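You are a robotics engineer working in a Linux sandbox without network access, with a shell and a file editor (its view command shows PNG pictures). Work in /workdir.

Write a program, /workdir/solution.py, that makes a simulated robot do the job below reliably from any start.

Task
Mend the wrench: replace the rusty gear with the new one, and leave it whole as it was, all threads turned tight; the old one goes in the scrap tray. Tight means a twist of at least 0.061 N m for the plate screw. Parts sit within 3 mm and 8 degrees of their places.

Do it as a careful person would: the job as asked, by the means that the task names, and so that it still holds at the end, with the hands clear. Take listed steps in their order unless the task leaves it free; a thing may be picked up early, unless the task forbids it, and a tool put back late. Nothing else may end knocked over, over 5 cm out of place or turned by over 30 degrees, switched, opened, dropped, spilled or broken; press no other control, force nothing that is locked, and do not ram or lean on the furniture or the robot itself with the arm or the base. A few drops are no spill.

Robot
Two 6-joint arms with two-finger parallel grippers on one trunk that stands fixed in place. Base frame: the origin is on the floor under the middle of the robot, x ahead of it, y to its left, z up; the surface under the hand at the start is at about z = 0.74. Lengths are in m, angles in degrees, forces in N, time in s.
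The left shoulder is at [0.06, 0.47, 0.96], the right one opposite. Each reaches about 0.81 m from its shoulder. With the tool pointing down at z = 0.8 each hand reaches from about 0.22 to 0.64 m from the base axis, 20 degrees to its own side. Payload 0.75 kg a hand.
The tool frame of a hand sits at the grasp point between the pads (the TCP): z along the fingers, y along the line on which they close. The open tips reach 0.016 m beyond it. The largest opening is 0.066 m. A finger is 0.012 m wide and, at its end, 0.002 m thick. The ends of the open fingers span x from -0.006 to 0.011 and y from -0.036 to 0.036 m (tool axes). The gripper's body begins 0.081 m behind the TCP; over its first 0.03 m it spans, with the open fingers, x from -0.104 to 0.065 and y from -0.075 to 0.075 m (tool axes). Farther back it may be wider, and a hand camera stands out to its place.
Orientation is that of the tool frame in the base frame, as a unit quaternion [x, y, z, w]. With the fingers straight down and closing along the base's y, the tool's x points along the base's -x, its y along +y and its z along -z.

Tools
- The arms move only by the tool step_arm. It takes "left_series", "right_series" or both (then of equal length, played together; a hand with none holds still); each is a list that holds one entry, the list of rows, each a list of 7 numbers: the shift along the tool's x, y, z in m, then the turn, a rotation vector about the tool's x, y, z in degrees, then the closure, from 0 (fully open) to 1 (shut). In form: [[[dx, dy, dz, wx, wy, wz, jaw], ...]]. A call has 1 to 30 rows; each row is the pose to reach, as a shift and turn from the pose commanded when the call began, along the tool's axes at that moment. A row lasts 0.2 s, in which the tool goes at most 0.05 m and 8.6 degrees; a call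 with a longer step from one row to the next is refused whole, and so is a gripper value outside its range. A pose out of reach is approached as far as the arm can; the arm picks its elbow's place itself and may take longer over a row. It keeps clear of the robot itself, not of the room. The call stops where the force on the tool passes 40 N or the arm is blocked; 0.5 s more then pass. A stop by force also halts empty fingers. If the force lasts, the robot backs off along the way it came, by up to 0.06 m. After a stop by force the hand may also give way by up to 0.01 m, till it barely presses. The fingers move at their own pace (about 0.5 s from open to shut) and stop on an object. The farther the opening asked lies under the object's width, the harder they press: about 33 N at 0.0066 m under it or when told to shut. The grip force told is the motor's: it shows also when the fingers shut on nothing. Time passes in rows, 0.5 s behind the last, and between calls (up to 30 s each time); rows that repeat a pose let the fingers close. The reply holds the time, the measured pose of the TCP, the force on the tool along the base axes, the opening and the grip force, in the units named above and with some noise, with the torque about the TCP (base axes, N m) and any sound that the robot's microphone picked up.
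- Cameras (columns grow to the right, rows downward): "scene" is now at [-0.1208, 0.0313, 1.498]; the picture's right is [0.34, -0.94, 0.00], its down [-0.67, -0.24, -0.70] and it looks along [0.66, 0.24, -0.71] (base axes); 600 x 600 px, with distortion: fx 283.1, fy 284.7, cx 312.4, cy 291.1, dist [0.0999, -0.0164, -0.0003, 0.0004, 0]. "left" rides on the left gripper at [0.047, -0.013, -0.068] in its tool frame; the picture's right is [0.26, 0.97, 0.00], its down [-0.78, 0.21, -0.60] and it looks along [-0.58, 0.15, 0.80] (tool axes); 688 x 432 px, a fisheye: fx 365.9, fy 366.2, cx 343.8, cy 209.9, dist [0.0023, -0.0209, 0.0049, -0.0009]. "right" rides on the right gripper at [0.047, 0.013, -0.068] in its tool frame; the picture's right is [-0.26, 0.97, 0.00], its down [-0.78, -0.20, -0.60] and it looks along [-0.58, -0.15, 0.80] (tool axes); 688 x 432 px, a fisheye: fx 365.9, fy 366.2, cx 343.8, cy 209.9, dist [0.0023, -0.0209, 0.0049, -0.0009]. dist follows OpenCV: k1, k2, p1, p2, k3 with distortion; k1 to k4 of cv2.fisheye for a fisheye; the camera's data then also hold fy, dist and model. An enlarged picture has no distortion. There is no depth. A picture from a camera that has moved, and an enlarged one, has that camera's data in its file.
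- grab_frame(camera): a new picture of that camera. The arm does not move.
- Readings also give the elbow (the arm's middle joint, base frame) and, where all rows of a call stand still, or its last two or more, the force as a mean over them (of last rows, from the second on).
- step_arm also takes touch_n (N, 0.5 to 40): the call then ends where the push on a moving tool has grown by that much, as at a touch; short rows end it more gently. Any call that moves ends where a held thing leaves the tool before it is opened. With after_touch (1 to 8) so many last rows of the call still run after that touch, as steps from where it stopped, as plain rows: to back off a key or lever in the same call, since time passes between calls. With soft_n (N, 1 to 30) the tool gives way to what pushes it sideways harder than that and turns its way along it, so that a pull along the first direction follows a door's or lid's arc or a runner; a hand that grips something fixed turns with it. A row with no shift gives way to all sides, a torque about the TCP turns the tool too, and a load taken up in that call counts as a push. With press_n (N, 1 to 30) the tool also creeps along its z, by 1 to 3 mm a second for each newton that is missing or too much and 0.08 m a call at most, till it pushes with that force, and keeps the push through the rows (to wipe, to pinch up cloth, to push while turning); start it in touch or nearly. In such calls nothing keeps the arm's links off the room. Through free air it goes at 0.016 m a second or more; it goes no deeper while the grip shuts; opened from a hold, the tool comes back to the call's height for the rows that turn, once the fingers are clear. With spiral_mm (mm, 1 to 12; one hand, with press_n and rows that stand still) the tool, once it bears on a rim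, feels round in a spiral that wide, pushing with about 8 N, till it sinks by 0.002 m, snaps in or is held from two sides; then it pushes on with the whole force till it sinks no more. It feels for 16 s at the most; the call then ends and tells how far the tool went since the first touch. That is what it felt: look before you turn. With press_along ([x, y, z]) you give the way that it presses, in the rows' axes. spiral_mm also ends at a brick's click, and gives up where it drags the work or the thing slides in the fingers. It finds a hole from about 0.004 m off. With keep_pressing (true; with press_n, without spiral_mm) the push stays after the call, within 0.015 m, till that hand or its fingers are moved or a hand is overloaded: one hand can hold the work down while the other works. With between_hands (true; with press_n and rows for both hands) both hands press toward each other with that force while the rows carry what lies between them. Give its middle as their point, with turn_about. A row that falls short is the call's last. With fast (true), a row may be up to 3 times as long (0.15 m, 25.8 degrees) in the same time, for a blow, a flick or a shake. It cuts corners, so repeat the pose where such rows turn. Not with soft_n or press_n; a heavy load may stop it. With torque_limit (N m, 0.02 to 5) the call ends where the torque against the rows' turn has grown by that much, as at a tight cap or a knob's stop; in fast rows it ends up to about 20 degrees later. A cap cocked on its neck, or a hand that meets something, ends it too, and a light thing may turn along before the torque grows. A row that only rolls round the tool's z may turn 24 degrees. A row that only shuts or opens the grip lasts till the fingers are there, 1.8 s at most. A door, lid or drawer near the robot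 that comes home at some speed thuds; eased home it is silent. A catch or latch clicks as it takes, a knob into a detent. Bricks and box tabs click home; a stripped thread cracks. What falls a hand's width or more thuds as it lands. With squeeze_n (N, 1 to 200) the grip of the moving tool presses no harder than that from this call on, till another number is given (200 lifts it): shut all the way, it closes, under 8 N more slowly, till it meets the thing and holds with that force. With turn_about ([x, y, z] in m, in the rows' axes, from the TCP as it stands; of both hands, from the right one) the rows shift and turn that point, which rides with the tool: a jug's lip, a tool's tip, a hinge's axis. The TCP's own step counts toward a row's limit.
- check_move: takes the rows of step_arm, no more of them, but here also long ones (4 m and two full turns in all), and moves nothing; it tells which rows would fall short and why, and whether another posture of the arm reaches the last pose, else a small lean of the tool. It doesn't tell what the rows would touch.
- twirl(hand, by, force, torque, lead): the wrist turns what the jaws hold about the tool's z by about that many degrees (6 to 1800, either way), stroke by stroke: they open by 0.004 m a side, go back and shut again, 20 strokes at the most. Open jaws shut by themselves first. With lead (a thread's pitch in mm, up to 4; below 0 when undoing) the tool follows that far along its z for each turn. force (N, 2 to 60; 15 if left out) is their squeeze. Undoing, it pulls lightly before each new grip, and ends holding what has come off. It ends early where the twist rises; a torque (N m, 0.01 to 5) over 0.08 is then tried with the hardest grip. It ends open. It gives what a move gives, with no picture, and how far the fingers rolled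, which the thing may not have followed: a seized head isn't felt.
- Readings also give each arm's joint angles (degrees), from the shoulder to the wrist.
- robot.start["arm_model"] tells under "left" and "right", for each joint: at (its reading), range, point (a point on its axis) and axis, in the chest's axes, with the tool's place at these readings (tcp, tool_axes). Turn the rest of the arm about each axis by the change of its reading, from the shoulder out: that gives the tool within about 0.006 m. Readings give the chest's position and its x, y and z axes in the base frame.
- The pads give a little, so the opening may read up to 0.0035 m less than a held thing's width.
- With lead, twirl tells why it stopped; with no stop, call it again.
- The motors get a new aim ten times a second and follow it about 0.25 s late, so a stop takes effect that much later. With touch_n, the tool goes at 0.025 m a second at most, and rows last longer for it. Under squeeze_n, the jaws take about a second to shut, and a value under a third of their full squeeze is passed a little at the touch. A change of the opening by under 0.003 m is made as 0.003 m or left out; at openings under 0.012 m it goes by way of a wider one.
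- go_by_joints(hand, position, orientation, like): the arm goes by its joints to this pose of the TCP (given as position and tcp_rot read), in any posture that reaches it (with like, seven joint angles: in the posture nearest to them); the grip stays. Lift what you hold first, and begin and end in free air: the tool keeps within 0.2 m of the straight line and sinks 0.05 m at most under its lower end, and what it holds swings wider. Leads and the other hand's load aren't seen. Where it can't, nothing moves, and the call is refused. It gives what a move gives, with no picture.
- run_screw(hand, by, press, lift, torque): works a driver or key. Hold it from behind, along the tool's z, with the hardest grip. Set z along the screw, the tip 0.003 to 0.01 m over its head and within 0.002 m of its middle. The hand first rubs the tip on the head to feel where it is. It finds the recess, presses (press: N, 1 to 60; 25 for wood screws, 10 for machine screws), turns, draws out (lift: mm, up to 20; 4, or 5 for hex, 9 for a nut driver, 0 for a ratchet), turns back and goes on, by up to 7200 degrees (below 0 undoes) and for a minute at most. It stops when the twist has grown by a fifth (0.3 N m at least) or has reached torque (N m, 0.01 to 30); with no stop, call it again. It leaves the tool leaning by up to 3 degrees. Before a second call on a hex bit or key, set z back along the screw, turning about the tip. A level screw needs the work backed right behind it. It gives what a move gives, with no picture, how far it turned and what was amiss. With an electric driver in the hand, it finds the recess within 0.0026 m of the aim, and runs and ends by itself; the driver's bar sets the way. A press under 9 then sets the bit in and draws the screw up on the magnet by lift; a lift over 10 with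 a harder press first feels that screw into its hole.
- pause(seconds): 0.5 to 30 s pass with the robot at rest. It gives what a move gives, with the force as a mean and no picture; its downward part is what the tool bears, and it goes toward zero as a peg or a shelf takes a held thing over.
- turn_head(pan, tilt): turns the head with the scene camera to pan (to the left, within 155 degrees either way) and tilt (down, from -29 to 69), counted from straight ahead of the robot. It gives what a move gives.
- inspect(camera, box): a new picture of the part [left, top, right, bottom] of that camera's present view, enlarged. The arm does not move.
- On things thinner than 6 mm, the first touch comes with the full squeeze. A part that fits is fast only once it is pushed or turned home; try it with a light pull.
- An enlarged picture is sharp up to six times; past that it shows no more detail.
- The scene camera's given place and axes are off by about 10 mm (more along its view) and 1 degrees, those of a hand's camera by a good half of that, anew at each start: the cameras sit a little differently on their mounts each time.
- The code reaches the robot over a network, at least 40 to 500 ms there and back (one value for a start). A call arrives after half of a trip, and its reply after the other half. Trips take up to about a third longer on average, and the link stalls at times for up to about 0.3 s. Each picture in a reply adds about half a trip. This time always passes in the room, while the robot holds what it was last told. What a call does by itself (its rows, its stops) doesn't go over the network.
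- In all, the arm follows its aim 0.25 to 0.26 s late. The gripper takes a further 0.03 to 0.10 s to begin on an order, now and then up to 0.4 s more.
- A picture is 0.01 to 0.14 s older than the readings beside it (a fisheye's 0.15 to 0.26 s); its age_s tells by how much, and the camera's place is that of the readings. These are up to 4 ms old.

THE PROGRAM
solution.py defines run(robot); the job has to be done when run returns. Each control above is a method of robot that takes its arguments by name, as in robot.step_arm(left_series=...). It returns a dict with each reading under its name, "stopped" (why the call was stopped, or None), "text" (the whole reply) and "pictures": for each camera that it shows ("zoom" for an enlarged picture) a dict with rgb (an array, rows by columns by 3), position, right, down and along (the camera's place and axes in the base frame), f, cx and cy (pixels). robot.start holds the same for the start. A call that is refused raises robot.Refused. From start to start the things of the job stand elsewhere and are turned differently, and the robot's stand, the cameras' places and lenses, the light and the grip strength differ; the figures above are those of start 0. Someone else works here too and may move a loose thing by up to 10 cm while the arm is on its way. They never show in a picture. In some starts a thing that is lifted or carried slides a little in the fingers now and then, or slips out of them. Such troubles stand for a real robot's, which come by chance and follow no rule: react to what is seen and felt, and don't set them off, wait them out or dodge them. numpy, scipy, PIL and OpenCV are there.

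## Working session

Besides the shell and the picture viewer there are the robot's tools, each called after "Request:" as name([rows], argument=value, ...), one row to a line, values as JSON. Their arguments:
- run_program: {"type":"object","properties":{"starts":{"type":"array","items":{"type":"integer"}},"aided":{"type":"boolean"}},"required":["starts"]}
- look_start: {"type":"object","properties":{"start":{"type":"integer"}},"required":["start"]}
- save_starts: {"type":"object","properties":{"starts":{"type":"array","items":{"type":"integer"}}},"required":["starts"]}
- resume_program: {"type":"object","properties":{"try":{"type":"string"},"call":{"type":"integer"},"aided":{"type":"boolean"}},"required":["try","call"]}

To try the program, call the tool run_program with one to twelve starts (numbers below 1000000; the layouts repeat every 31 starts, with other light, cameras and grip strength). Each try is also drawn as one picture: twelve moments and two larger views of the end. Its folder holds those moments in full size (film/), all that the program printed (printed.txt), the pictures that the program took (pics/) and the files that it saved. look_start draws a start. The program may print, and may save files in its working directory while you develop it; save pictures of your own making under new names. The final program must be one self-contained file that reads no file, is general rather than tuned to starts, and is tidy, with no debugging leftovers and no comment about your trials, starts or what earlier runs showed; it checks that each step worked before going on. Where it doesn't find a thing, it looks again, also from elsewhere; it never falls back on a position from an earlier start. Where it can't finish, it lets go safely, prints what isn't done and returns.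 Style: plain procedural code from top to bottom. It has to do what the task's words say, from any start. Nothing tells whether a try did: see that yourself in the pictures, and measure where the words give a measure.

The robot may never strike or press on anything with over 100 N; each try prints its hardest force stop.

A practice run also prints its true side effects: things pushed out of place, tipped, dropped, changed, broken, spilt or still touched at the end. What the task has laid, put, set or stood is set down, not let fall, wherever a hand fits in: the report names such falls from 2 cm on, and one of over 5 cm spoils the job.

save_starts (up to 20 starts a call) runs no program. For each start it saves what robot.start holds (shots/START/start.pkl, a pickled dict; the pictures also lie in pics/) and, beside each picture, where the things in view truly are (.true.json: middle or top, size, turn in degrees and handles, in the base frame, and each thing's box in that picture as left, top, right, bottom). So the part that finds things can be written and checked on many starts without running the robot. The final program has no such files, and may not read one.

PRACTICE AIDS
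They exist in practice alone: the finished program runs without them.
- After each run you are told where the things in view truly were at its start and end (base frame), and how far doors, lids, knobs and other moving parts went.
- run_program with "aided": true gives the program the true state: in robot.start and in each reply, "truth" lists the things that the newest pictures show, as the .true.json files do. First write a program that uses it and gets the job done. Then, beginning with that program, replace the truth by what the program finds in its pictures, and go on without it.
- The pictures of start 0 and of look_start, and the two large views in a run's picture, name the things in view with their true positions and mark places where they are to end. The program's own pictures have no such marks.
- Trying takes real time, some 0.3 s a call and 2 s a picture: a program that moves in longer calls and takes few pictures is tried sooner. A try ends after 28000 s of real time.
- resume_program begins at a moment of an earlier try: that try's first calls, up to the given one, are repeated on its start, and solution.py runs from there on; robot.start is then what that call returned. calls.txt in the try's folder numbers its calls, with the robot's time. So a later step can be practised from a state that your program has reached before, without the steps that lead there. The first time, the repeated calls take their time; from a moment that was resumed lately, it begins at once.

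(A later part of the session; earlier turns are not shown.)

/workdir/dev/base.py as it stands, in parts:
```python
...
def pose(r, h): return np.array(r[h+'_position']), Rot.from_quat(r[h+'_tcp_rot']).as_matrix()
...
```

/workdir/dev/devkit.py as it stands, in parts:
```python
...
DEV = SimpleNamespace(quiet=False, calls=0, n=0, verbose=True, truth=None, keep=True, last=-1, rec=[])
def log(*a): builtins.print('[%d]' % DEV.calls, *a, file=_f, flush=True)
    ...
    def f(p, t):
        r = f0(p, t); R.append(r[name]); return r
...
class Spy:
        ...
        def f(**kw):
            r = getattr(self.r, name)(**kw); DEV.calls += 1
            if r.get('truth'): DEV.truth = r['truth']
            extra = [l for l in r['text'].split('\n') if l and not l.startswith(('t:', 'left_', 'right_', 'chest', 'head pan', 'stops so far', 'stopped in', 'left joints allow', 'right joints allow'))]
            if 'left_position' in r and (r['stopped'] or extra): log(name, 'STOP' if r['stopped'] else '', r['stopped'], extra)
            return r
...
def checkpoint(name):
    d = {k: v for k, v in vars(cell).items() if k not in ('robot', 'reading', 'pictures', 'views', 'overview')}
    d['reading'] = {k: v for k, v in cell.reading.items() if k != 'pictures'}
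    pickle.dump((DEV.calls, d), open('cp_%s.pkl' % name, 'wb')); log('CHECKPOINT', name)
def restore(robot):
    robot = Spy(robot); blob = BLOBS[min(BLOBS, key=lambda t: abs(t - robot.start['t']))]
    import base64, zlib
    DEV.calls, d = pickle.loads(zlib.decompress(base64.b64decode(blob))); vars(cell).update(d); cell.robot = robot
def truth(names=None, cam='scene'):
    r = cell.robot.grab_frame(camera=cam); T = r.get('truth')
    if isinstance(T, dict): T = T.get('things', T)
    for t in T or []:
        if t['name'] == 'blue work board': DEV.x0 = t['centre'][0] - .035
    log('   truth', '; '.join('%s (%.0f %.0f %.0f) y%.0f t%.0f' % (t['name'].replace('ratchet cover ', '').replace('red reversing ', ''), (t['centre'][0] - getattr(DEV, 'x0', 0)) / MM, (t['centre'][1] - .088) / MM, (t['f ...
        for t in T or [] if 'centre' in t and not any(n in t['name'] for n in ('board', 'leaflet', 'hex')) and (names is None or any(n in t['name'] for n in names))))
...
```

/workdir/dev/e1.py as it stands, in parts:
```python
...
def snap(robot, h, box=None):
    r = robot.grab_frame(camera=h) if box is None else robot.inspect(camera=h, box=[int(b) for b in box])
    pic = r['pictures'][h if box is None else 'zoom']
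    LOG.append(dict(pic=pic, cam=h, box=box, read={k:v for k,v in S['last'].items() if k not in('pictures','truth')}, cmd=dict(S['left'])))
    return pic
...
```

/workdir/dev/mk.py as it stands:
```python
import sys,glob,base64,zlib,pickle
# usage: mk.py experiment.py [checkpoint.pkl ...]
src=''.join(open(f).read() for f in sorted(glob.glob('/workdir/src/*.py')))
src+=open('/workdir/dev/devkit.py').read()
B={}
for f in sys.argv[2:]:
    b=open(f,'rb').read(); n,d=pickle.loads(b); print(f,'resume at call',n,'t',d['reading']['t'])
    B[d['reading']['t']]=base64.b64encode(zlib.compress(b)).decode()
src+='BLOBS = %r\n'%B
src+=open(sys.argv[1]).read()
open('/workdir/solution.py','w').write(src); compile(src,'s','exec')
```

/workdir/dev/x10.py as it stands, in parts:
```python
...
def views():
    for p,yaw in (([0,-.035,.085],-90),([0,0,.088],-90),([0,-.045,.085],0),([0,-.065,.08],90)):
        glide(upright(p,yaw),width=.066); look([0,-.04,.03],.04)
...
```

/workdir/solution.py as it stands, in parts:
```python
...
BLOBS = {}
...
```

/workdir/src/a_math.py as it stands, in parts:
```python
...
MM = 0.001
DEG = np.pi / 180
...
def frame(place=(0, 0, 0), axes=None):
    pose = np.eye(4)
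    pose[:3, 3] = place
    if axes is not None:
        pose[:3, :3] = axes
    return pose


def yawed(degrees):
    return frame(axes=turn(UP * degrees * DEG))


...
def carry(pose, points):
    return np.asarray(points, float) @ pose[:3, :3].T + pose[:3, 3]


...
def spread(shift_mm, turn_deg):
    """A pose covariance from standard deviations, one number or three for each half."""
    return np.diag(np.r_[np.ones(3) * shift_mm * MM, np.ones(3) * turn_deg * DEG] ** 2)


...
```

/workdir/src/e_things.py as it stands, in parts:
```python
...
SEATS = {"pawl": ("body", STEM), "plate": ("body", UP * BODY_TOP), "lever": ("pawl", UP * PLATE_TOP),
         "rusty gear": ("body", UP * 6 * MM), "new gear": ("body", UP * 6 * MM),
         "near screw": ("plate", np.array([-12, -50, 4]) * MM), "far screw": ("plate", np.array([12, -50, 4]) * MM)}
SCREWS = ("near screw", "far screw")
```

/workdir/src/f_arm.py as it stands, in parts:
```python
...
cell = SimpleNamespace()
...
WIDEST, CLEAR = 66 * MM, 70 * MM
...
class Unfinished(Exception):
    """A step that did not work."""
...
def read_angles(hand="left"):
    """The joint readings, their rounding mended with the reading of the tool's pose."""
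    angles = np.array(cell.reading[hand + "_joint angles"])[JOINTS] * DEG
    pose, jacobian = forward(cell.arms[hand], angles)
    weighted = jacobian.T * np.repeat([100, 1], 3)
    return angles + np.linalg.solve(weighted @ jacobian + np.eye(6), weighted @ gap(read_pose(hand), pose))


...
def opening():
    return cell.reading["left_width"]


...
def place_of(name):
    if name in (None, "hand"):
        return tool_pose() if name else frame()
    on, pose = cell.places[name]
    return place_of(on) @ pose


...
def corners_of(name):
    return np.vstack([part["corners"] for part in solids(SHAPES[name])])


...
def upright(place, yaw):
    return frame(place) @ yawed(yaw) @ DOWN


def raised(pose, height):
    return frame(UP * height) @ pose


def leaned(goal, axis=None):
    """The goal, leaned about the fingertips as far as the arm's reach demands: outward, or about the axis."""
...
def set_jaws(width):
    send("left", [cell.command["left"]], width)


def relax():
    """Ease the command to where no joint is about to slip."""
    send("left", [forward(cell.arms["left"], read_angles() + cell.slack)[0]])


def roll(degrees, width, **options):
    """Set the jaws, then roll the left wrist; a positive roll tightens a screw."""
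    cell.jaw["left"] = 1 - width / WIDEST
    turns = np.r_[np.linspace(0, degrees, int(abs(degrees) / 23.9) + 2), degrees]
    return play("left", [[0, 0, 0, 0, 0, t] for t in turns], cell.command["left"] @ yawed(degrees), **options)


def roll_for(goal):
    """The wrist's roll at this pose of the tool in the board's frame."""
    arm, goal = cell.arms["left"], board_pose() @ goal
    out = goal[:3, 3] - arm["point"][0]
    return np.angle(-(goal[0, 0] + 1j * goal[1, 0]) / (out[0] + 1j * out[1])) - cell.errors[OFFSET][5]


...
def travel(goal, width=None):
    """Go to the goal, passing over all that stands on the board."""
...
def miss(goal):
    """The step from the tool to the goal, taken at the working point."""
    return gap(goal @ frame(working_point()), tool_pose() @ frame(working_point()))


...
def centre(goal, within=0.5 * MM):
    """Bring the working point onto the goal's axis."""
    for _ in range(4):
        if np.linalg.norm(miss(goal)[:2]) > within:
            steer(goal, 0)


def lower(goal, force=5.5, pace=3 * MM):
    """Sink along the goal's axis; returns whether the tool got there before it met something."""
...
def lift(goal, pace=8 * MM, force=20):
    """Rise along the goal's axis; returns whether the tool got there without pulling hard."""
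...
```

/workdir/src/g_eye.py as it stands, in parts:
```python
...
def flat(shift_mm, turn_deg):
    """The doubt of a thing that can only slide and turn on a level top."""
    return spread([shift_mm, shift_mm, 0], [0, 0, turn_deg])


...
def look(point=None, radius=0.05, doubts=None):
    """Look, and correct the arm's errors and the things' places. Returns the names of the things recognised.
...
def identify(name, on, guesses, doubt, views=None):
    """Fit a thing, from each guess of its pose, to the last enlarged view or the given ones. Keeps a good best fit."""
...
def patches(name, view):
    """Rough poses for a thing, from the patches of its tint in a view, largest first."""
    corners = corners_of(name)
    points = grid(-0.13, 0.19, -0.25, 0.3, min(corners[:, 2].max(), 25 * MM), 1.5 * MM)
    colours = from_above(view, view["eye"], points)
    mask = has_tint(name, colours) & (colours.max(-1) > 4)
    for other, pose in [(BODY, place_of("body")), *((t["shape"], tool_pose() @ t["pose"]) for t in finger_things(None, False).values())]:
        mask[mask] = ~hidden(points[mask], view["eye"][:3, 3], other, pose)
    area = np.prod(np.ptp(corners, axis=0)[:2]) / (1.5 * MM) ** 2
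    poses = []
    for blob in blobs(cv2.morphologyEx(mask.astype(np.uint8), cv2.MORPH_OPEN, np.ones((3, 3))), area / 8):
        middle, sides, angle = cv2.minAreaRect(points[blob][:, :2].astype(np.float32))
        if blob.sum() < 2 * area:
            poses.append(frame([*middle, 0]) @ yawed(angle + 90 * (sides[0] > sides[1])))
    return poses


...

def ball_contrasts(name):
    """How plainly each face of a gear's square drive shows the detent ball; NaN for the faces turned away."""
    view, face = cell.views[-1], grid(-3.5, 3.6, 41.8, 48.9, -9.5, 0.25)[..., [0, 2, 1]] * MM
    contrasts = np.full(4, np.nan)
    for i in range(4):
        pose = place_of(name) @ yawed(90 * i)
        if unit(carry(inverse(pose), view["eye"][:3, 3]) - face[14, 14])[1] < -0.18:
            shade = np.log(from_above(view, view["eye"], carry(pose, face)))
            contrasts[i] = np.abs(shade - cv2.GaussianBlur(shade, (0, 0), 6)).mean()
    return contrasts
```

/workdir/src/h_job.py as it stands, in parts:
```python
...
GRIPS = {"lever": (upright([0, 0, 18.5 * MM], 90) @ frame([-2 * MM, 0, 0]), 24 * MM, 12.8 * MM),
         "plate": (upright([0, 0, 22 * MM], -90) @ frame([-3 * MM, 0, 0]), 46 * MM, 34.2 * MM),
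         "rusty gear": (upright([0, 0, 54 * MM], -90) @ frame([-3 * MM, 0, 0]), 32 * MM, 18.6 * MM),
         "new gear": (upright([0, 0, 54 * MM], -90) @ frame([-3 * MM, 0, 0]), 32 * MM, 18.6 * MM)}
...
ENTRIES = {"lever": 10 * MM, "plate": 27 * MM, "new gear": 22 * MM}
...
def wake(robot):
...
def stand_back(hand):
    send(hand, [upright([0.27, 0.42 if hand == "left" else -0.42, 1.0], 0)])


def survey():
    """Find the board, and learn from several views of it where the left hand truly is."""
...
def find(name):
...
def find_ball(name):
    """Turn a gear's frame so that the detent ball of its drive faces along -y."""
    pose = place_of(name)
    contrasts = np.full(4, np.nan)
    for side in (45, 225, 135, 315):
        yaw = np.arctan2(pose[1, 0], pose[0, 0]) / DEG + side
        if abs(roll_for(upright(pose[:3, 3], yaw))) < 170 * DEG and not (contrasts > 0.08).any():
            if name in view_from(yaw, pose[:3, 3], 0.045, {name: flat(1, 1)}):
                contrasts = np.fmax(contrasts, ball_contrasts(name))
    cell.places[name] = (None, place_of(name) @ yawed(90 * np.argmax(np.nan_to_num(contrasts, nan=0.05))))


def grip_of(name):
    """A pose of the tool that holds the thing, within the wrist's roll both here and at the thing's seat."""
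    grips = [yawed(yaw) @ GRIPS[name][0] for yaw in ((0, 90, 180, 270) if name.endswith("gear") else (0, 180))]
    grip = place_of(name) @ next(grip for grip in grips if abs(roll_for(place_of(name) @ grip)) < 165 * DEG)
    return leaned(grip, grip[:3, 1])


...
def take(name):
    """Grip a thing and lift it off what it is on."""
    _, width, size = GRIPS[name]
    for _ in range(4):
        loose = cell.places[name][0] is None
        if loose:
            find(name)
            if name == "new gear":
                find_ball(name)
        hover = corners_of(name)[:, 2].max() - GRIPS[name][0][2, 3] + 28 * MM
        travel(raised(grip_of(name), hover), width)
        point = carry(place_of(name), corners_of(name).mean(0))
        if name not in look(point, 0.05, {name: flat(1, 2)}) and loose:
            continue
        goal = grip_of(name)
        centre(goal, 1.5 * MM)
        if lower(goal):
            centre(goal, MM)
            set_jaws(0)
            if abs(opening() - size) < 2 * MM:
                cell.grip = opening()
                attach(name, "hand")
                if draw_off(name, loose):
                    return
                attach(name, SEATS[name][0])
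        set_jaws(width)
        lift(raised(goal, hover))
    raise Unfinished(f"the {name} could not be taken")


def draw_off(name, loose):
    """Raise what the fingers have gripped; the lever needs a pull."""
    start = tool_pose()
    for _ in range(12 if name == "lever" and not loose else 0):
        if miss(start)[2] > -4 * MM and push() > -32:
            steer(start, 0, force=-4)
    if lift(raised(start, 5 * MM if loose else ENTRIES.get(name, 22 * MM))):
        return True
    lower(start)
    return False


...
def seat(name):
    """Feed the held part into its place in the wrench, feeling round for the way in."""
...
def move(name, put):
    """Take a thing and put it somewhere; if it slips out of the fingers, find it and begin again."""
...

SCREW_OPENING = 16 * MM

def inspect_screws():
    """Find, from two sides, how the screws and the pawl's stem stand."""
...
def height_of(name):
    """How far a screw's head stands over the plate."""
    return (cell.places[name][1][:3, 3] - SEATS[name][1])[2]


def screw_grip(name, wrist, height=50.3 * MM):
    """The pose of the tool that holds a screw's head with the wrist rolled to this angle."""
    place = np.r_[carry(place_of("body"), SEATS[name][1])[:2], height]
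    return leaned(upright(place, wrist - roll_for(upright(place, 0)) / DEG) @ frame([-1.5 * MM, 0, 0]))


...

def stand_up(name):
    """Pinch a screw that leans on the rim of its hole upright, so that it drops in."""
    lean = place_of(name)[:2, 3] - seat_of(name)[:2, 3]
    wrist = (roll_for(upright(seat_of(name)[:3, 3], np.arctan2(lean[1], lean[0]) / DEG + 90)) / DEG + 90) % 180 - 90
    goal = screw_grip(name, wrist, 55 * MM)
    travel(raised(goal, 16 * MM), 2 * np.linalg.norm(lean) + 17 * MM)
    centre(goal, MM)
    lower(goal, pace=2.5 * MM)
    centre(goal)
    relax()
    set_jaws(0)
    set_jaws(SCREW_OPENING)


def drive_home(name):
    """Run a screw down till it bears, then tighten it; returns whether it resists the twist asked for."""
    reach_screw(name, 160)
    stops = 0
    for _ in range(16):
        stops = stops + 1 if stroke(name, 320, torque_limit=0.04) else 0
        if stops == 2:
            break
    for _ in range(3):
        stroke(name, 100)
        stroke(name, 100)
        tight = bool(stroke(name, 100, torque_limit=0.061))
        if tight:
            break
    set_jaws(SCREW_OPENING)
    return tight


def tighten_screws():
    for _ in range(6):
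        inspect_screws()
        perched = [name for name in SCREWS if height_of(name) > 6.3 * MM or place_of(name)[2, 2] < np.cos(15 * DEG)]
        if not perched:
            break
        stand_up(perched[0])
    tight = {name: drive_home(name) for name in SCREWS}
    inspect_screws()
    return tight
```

```bash
cd /workdir && for s in 0 3; do grep -A9 ">> draw_off" runs/023_start$s/log.txt | grep -v "fit\|  on\|glide" | sed 's/tool \[[^]]*\] lag \[[^]]*\]//' | cut -c1-110; done | awk '/>> draw_off/{p=1} p{print} /<< draw_off/{p=0}'; grep -A12 ">> draw_off lever" runs/023_start6/log.txt | sed 's/tool \[[^]]*\] lag \[[^]]*\]//' | cut -c1-110 | head -12
```

```text
[31] >> draw_off lever False 
[32] steer miss [-0.1  0.1 -0.1] t 39.8  F [-0.26, -1.18, -0.16] T [0.12, 0.12, 0.05] w 0.0127 32.8
[33] steer miss [ 0.3  0.2 -0.8] t 41.3  F [-9.48, 9.42, -4.91] T [0.07, 0.07, -0.02] w 0.0127 32.9
[34] steer miss [-0.1  0.4 -0.8] t 42.6  F [-2.57, 1.67, -7.03] T [0.07, 0.19, -0.03] w 0.0127 32.7
[35] step_arm  None ['heard: pop']
[35] steer miss [-1.   1.1 -4.5] t 43.9  F [-4.54, 4.07, -4.68] T [0.22, 0.3, -0.01] w 0.0127 32.6
[36] steer miss [-2.6  1.6 -5.9] t 45.2  F [6.94, -8.3, -3.59] T [-0.13, 0.0, -0.05] w 0.0127 33.1
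[36] << draw_off True
[211] >> draw_off plate False 
[212] steer miss [ 0.6 -0.5 21.3] t 394.1  F [4.02, -4.31, -6.2] T [-0.1, -0.08, -0.06] w 0.0343 32.9
[213] steer miss [ 0.  -0.4 12.8] t 395.4  F [3.58, -4.55, -5.89] T [0.05, 0.11, -0.05] w 0.0343 33.2
[214] steer miss [-0.  -0.6  5.7] t 396.8  F [4.17, -4.82, -5.71] T [-0.06, -0.03, -0.06] w 0.0343 33.5
[215] steer miss [ 1.  -0.9 -1.1] t 398.1  F [2.48, -3.35, -6.22] T [-0.04, -0.1, -0.02] w 0.0343 33.2
[215] << draw_off True
[256] >> draw_off rusty gear False 
[257] steer miss [ 0.9  0.3 20.7] t 455.6  F [11.48, -13.13, -8.34] T [-0.11, -0.18, 0.09] w 0.0186 33.4
[258] steer miss [ 0.9  0.  14.3] t 456.9  F [5.83, -7.27, -9.2] T [-0.26, -0.15, 0.06] w 0.0186 33.0
[259] steer miss [ 0.4 -0.3  7.5] t 458.2  F [4.18, -5.16, -9.54] T [-0.27, -0.1, 0.02] w 0.0186 32.6
[260] steer miss [ 0.9 -0.9 -0.1] t 459.6  F [3.92, -4.69, -8.02] T [-0.14, -0.03, -0.1] w 0.0186 33.1
[260] << draw_off True
[314] >> draw_off new gear True 
[315] steer miss [ 1.  -0.5  0.6] t 532.9  F [4.18, -3.96, -8.17] T [-0.06, -0.11, 0.02] w 0.0186 32.8
[316] steer miss [ 0.6 -1.  -2.1] t 534.2  F [2.92, -2.63, -8.74] T [-0.14, -0.07, -0.03] w 0.0186 33.5
[316] << draw_off True
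[31] >> draw_off lever False 
[32] steer miss [ 0.1 -0.5 -0. ] t 45.6  F [-5.46, 5.72, 0.2] T [-0.11, -0.07, 0.08] w 0.0129 30.1
[33] steer miss [-0.1 -0.1 -0.4] t 47.1  F [-2.26, 1.75, -2.34] T [0.15, 0.09, 0.1] w 0.0129 29.9
[34] steer miss [-0.1 -0.1 -0.5] t 48.5  F [-4.92, 4.87, -6.33] T [0.08, 0.11, 0.06] w 0.0129 29.8
[35] steer miss [-0.2  0.3 -0.5] t 50.0  F [-3.57, 3.86, -9.41] T [0.22, 0.19, -0.08] w 0.0129 29.9
[36] steer miss [ 0.2 -0.1 -0.5] t 51.5  F [-8.13, 8.8, -13.88] T [-0.08, -0.14, 0.0] w 0.0129 29.9
[37] step_arm  None ['heard: pop']
[37] steer miss [-0.6  0.7 -6. ] t 52.9  F [-4.05, 4.12, -8.17] T [0.05, -0.05, -0.09] w 0.0129 29.9
[38] steer miss [ -4.1   3.1 -11.3] t 54.4  F [4.46, -5.17, -4.08] T [-0.1, -0.03, -0.07] w 0.0129 29.9
[38] << draw_off True
[236] >> draw_off plate False 
[237] steer miss [ 0.3 -0.8 23.5] t 465.6  F [2.46, -3.14, -6.22] T [-0.1, -0.06, 0.02] w 0.0342 30.1
[238] steer miss [ 0.7 -0.8 16.9] t 467.1  F [0.98, -1.12, -6.45] T [-0.03, -0.1, 0.04] w 0.0342 30.5
[239] steer miss [-0.7  0.8  7. ] t 468.6  F [8.07, -9.38, -5.69] T [0.1, 0.01, 0.05] w 0.0342 29.7
[240] steer miss [-0.   0.1 -0.1] t 470.1  F [4.13, -5.44, -5.73] T [-0.01, -0.13, 0.04] w 0.0342 30.1
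[240] << draw_off True
[272] >> draw_off rusty gear False 
[273] steer miss [ 0.9 -1.1 21.7] t 518.1  F [10.9, -11.71, -7.86] T [-0.27, -0.21, -0.12] w 0.0186 29.6
[274] steer miss [ 1.1 -0.8 14.9] t 519.6  F [8.93, -9.78, -7.7] T [-0.12, -0.12, 0.01] w 0.0186 30.3
[275] steer miss [ 0.7 -0.6  8. ] t 521.0  F [6.12, -6.18, -8.08] T [-0.12, -0.05, -0.03] w 0.0186 29.8
[276] steer miss [ 1.  -1.1  2.6] t 522.5  F [2.55, -2.2, -9.54] T [-0.25, -0.17, -0.05] w 0.0186 29.6
[277] steer miss [ 0.2  0.3 -3.4] t 524.0  F [5.12, -5.6, -7.9] T [-0.02, -0.14, -0.05] w 0.0186 29.9
[277] << draw_off True
[333] >> draw_off new gear True 
[334] steer miss [ 1.9 -2.4  4.9] t 610.8  F [4.52, -7.88, -7.46] T [-0.08, -0.07, -0.05] w 0.0186 30.2
[335] steer miss [ 0.7 -2.  -0.7] t 612.3  F [4.16, -6.11, -8.67] T [-0.11, -0.03, 0.09] w 0.0186 29.8
[335] << draw_off True
[34] >> draw_off lever False 
[35] steer miss [-0.1  0.1 -0.5] t 48.8  F [-3.96, 3.65, -0.54] T [0.09, 0.12, 0.09] w 0.0126 27.8
[36] steer miss [ 0.1 -0.  -0.5] t 50.2  F [1.74, -2.67, -1.84] T [0.03, 0.02, 0.07] w 0.0126 27.8
[37] steer miss [-0.1 -0.1 -0.6] t 51.6  F [-8.81, 7.98, -6.55] T [-0.08, -0.05, 0.04] w 0.0126 27.9
[38] steer miss [-0.  -0.  -0.6] t 53.0  F [-6.33, 6.07, -8.57] T [-0.07, -0.08, -0.08] w 0.0126 27.6
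[39] step_arm  None ['heard: pop']
[39] steer miss [-0.6  1.1 -5.6] t 54.4  F [-5.0, 4.46, -6.6] T [-0.08, -0.05, 0.01] w 0.0126 28.1
[40] steer miss [-1.6  1.7 -6.3] t 55.8  F [5.95, -6.56, -4.26] T [-0.04, -0.07, 0.11] w 0.0126 28.0
[40] << draw_off True
[40] >> park lever 
[40] >> set_down lever  
[41] glide miss [ 0.5 -0.2  2.1] t 57.3  F [0.5, -0.7, -4.7] T [-0.09, -0.12, 0.04] w 0.0126 28.5
```

```bash
cd /workdir && rm -rf src_v3 && cp -r src src_v3 && python3 - <<'E'
import re
p='src/h_job.py'; s=open(p).read()
a=s.index('def screw_grip'); b=s.index('def stand_up')
s=s[:a]+'''def screw_grip(name, wrist, height=49.7 * MM):
    """The pose of the tool that holds a screw's head with the wrist rolled to this angle."""
    place = np.r_[carry(place_of("body"), SEATS[name][1])[:2], height]
    return leaned(upright(place, wrist - roll_for(upright(place, 0)) / DEG) @ frame([-2 * MM, 0, 0]))


def stroke(name, degrees, **options):
    """Take a new grip on a screw's head and turn it. Returns whether the grip lasted, and why the hand stopped.

    The jaws shut along the arm's reach, the way in which the hand is least steady.
    """
    wrist = np.sign(degrees) * (90 if abs(degrees) > 180 else 120)
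    goal = screw_grip(name, wrist)
    if np.linalg.norm(miss(goal)[:2]) > 10 * MM:
        travel(raised(goal, 24 * MM), SCREW_OPENING)
    lift(raised(goal, 5 * MM))
    roll(read_angles()[5] / DEG - wrist, SCREW_OPENING)
    for _ in range(4):
        centre(goal, 1.5 * MM)
        if miss(goal)[2] > -0.8 * MM:
            break
        lower(goal, pace=2.5 * MM)
    stopped = roll(degrees, 0, **options)
    lasted = 5 * MM < opening() < 9 * MM
    set_jaws(SCREW_OPENING)
    return lasted, stopped


def undo_screws():
    """Turn both screws out of their threads; they stay standing in the plate."""
    fast = SCREWS
    for _ in range(4):
        for name in fast:
            left = 5.9 * MM - min(height_of(name), 4.5 * MM)
            for _ in range(20):
                if left > 0 and stroke(name, -260)[0]:
                    left -= PITCH * 260 / 360
        inspect_screws()
        fast = [name for name in SCREWS if height_of(name) < 4.4 * MM]
        if not fast:
            return
    raise Unfinished("the plate's screws did not come loose")


'''+s[b:]
s=s.replace('SCREW_OPENING = 16 * MM','SCREW_OPENING, PITCH = 16 * MM, 0.7 * MM')
a=s.index('def drive_home'); b=s.index('def tighten_screws')
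s=s[:a]+'''def drive_home(name):
    """Run a screw down till it bears, then tighten it."""
    stops = 0
    for _ in range(18):
        lasted, stopped = stroke(name, 260, torque_limit=0.04)
        stops = stops + 1 if lasted and stopped else 0
        if stops == 2:
            break
    for _ in range(5):
        stroke(name, 80)


'''+s[b:]
s=s.replace('''    centre(goal)
    relax()
    set_jaws(0)''','''    centre(goal)
    set_jaws(0)''')
s=s.replace('(contrasts > 0.08)','(contrasts > 0.055)').replace('nan=0.05)','nan=0.04)')
s=s.replace('''    """A pose of the tool that holds the thing, within the wrist's roll both here and at the thing's seat."""
    grips = [yawed(yaw) @ GRIPS[name][0] for yaw in ((0, 90, 180, 270) if name.endswith("gear") else (0, 180))]
    grip = place_of(name) @ next(grip for grip in grips if abs(roll_for(place_of(name) @ grip)) < 165 * DEG)
    return leaned(grip, grip[:3, 1])''','''    """The most upright pose of the tool that holds the thing, within the wrist's roll."""
    grips = [place_of(name) @ yawed(yaw) @ GRIPS[name][0] for yaw in range(0, 360, 90 if name.endswith("gear") else 180)]
    return min((leaned(grip, grip[:3, 1]) for grip in grips if abs(roll_for(grip)) < 165 * DEG), key=lambda grip: round(grip[2, 2], 3))''')
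s=s.replace('''        loose = cell.places[name][0] is None
        if loose:
            find(name)
            if name == "new gear":
                find_ball(name)
''','''        loose = cell.places[name][0] is None
        if loose:
            find(name)
            if name == "new gear":
                find_ball(name)
        elif name == "plate":
            undo_screws()
''')
s=s.replace('''    if lift(raised(start, 5 * MM if loose else ENTRIES.get(name, 22 * MM))):''','''    if lift(raised(start, 5 * MM if loose else ENTRIES.get(name, 22 * MM)), force=12 if name == "plate" else 22):''')
open(p,'w').write(s)
p='src/g_eye.py'; s=open(p).read()
a=s.index('    corners = corners_of(name)\n    middle = (corners.min'); b=s.index('def ball_contrasts')
s=s[:a]+'''    if name in cell.places and identify(name, None, [place_of(name)], spread([2, 2, 0.3], [0.5, 0.5, 3])):
        return True
    corners = corners_of(name)
    middle = (corners.min(0) + corners.max(0)) / 2 * [1, 1, 0]
    guesses = [pose @ yawed(yaw) @ frame(-middle) for pose in patches(name, cell.views[0]) for yaw in (0, 180)
               if np.linalg.norm(pose[:2, 3] - place[:2]) < 45 * MM]
    return identify(name, None, guesses, flat(3, 6))


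'''+s[b:]
open(p,'w').write(s)
E
cat > dev/x20.py <<'E'
def step(tag): log('=====',tag,'t',cell.reading['t'],'slack',cell.slack/DEG); truth(); checkpoint(tag)
_stroke=stroke
def stroke(name,deg,**k):
    r=_stroke(name,deg,**k)
    if deg>0: truth(['screw'],'left')
    return r
STEPS=[('survey',lambda:survey()),('lever',lambda:move('lever',park)),('plate',lambda:move('plate',park)),
  ('rusty',lambda:(find('tray'),move('rusty gear',scrap))),('gear',lambda:move('new gear',seat)),('covered',lambda:move('plate',seat)),
  ('tight',lambda:tighten_screws()),('done',lambda:move('lever',seat))]
def run(robot):
    todo=STEPS
    if BLOBS:
        restore(robot); todo=STEPS[[n for n,_ in STEPS].index(cell.step)+1:]
    else: wake(Spy(robot))
    try:
        for cell.step,f in todo: f(); step(cell.step)
        travel(upright([-.03,0,.12],0),WIDEST); look([0,-.02,.03],.06); stand_back('left')
    except Exception as e:
        import traceback; log(traceback.format_exc()); truth(); snap()
    pickle.dump(DEV.rec, open('rec.pkl', 'wb'))
E
python3 dev/mk.py dev/x20.py
```

```text
(no output)
```

Request:
run_program(starts=[0,1,2,3], aided=true)

```text
start 0: the program ran to its end; ended at 23383 s after 19379 calls; force stops 145, the hardest at 146 N; side effects: pressed on wallx+ with the arm or base; picture: runs/028_start0/film.png
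truly, at the start (base frame, m): gear middle [0.333, 0.223, 0.779], turned 147.0 degrees; ratchet cover plate middle [0.415, 0.07, 0.786], turned -90.0 degrees; plate screw middle [0.403, 0.038, 0.78], turned -90.0 degrees; plate screw middle [0.427, 0.038, 0.78], turned -90.0 degrees; red reversing lever middle [0.415, 0.05, 0.791], turned -90.0 degrees; rusty gear middle [0.415, 0.088, 0.785], turned -90.0 degrees; scrap tray top [0.49, 0.303, 0.756], turned -90.0 degrees; wrench body middle [0.415, -0.031, 0.766], turned -90.0 degrees; yellow t-handle hex key middle [0.47, -0.277, 0.811], turned -90.0 degrees; blue work board middle [0.45, 0.018, 0.767], turned -90.0 degrees; scrap tray middle [0.49, 0.303, 0.766], turned -90.0 degrees
truly, at the end (base frame, m): ratchet pawl middle [0.331, 0.169, 0.781], turned -88.0 degrees; gear middle [0.247, 0.331, 0.779], turned 148.0 degrees; ratchet cover plate middle [0.33, 0.18, 0.791], turned -89.0 degrees; plate screw middle [0.319, 0.148, 0.786], turned -149.0 degrees; red reversing lever middle [0.321, 0.298, 0.758], turned -178.0 degrees; rusty gear middle [0.329, 0.198, 0.791], turned -71.0 degrees; scrap tray top [0.386, 0.415, 0.756], turned -79.0 degrees; yellow t-handle hex key middle [0.397, -0.165, 0.811], turned -88.0 degrees

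start 1: the program ran to its end; ended at 196 s after 157 calls; force stops 0; side effects: none; picture: runs/028_start1/film.png
truly, at the start (base frame, m): gear middle [0.458, 0.058, 0.779], turned 154.0 degrees; ratchet cover plate middle [0.365, 0.07, 0.786], turned -90.0 degrees; plate screw middle [0.353, 0.038, 0.78], turned -90.0 degrees; plate screw middle [0.377, 0.038, 0.78], turned -90.0 degrees; red reversing lever middle [0.365, 0.05, 0.791], turned -90.0 degrees; rusty gear middle [0.365, 0.088, 0.785], turned -90.0 degrees; scrap tray top [0.44, 0.303, 0.756], turned -90.0 degrees; wrench body middle [0.365, -0.031, 0.766], turned -90.0 degrees; blue work board middle [0.4, 0.018, 0.767], turned -90.0 degrees; scrap tray middle [0.44, 0.303, 0.766], turned -90.0 degrees; yellow t-handle hex key middle [0.42, -0.277, 0.811], turned -90.0 degrees; wrench leaflet middle [0.74, 0.138, 0.873], turned -96.0 degrees
truly, at the end (base frame, m): gear middle [0.458, 0.058, 0.779], turned 154.0 degrees; ratchet cover plate middle [0.365, 0.069, 0.786], turned -90.0 degrees; plate screw middle [0.353, 0.037, 0.78], turned -90.0 degrees; plate screw middle [0.377, 0.037, 0.78], turned -90.0 degrees; red reversing lever middle [0.365, 0.049, 0.791], turned -89.0 degrees; rusty gear middle [0.365, 0.087, 0.785], turned -90.0 degrees; scrap tray top [0.44, 0.303, 0.756], turned -90.0 degrees; wrench body middle [0.365, -0.032, 0.766], turned -90.0 degrees; blue work board middle [0.4, 0.018, 0.767], turned -90.0 degrees; yellow t-handle hex key middle [0.42, -0.277, 0.811], turned -90.0 degrees; scrap tray middle [0.44, 0.303, 0.766], turned -90.0 degrees; wrench leaflet middle [0.74, 0.138, 0.873], turned -96.0 degrees

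start 2: the program ran to its end; ended at 8753 s after 5805 calls; force stops 36, the hardest at 96 N; side effects: none; picture: runs/028_start2/film.png
truly, at the start (base frame, m): gear middle [0.368, 0.084, 0.779], turned 55.0 degrees; ratchet cover plate middle [0.465, 0.07, 0.786], turned -90.0 degrees; red reversing lever middle [0.465, 0.05, 0.791], turned -90.0 degrees; rusty gear middle [0.465, 0.088, 0.785], turned -90.0 degrees; scrap tray top [0.54, 0.303, 0.756], turned -90.0 degrees; wrench body middle [0.465, -0.031, 0.766], turned -90.0 degrees; blue work board middle [0.5, 0.018, 0.767], turned -90.0 degrees; yellow t-handle hex key middle [0.52, -0.277, 0.811], turned -90.0 degrees; scrap tray middle [0.54, 0.303, 0.766], turned -90.0 degrees
truly, at the end (base frame, m): ratchet pawl middle [0.512, -0.036, 0.776], turned -90.0 degrees; gear middle [0.408, -0.004, 0.779], turned 28.0 degrees; ratchet cover plate middle [0.513, -0.024, 0.786], turned -91.0 degrees; plate screw middle [0.5, -0.056, 0.782], turned -20.0 degrees; plate screw middle [0.524, -0.056, 0.782], turned 61.0 degrees; red reversing lever middle [0.502, 0.096, 0.758], turned 180.0 degrees; rusty gear middle [0.513, -0.006, 0.785], turned -107.0 degrees; scrap tray top [0.589, 0.21, 0.756], turned -91.0 degrees; wrench body middle [0.512, -0.125, 0.766], turned -91.0 degrees; blue work board middle [0.546, -0.075, 0.767], turned -91.0 degrees; scrap tray middle [0.589, 0.21, 0.766], turned -91.0 degrees; yellow t-handle hex key middle [0.564, -0.371, 0.811], turned -90.0 degrees; wrench leaflet middle [0.829, 0.094, 0.873], turned -83.0 degrees

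start 3: the program ran to its end; ended at 12518 s after 7742 calls; force stops 201, the hardest at 208 N; side effects: pressed on wallx+ with the arm or base; picture: runs/028_start3/film.png
truly, at the start (base frame, m): gear middle [0.324, 0.042, 0.779], turned 132.0 degrees; ratchet cover plate middle [0.415, 0.07, 0.786], turned -90.0 degrees; plate screw middle [0.403, 0.038, 0.78], turned -90.0 degrees; plate screw middle [0.427, 0.038, 0.78], turned -90.0 degrees; red reversing lever middle [0.415, 0.05, 0.791], turned -90.0 degrees; rusty gear middle [0.415, 0.088, 0.785], turned -90.0 degrees; scrap tray top [0.49, 0.303, 0.756], turned -90.0 degrees; wrench body middle [0.415, -0.031, 0.766], turned -90.0 degrees; blue work board middle [0.45, 0.018, 0.767], turned -90.0 degrees; yellow t-handle hex key middle [0.47, -0.277, 0.811], turned -90.0 degrees; scrap tray middle [0.49, 0.303, 0.766], turned -90.0 degrees; wrench leaflet middle [0.747, -0.021, 0.873], turned -84.0 degrees
truly, at the end (base frame, m): ratchet pawl middle [0.452, -0.023, 0.776], turned -91.0 degrees; gear middle [0.353, -0.037, 0.779], turned 140.0 degrees; ratchet cover plate middle [0.452, -0.012, 0.786], turned -90.0 degrees; plate screw middle [0.44, -0.043, 0.784], turned 151.0 degrees; plate screw middle [0.464, -0.044, 0.782], turned 59.0 degrees; red reversing lever middle [0.387, 0.074, 0.758], turned -179.0 degrees; rusty gear middle [0.452, 0.006, 0.785], turned -161.0 degrees; scrap tray top [0.476, 0.254, 0.756], turned -124.0 degrees; wrench body middle [0.45, -0.112, 0.766], turned -91.0 degrees; blue work board middle [0.486, -0.064, 0.767], turned -92.0 degrees; yellow t-handle hex key middle [0.497, -0.359, 0.811], turned -92.0 degrees; scrap tray middle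 [0.476, 0.254, 0.766], turned -124.0 degrees; wrench leaflet middle [0.762, -0.025, 0.873], turned -88.0 degrees
```

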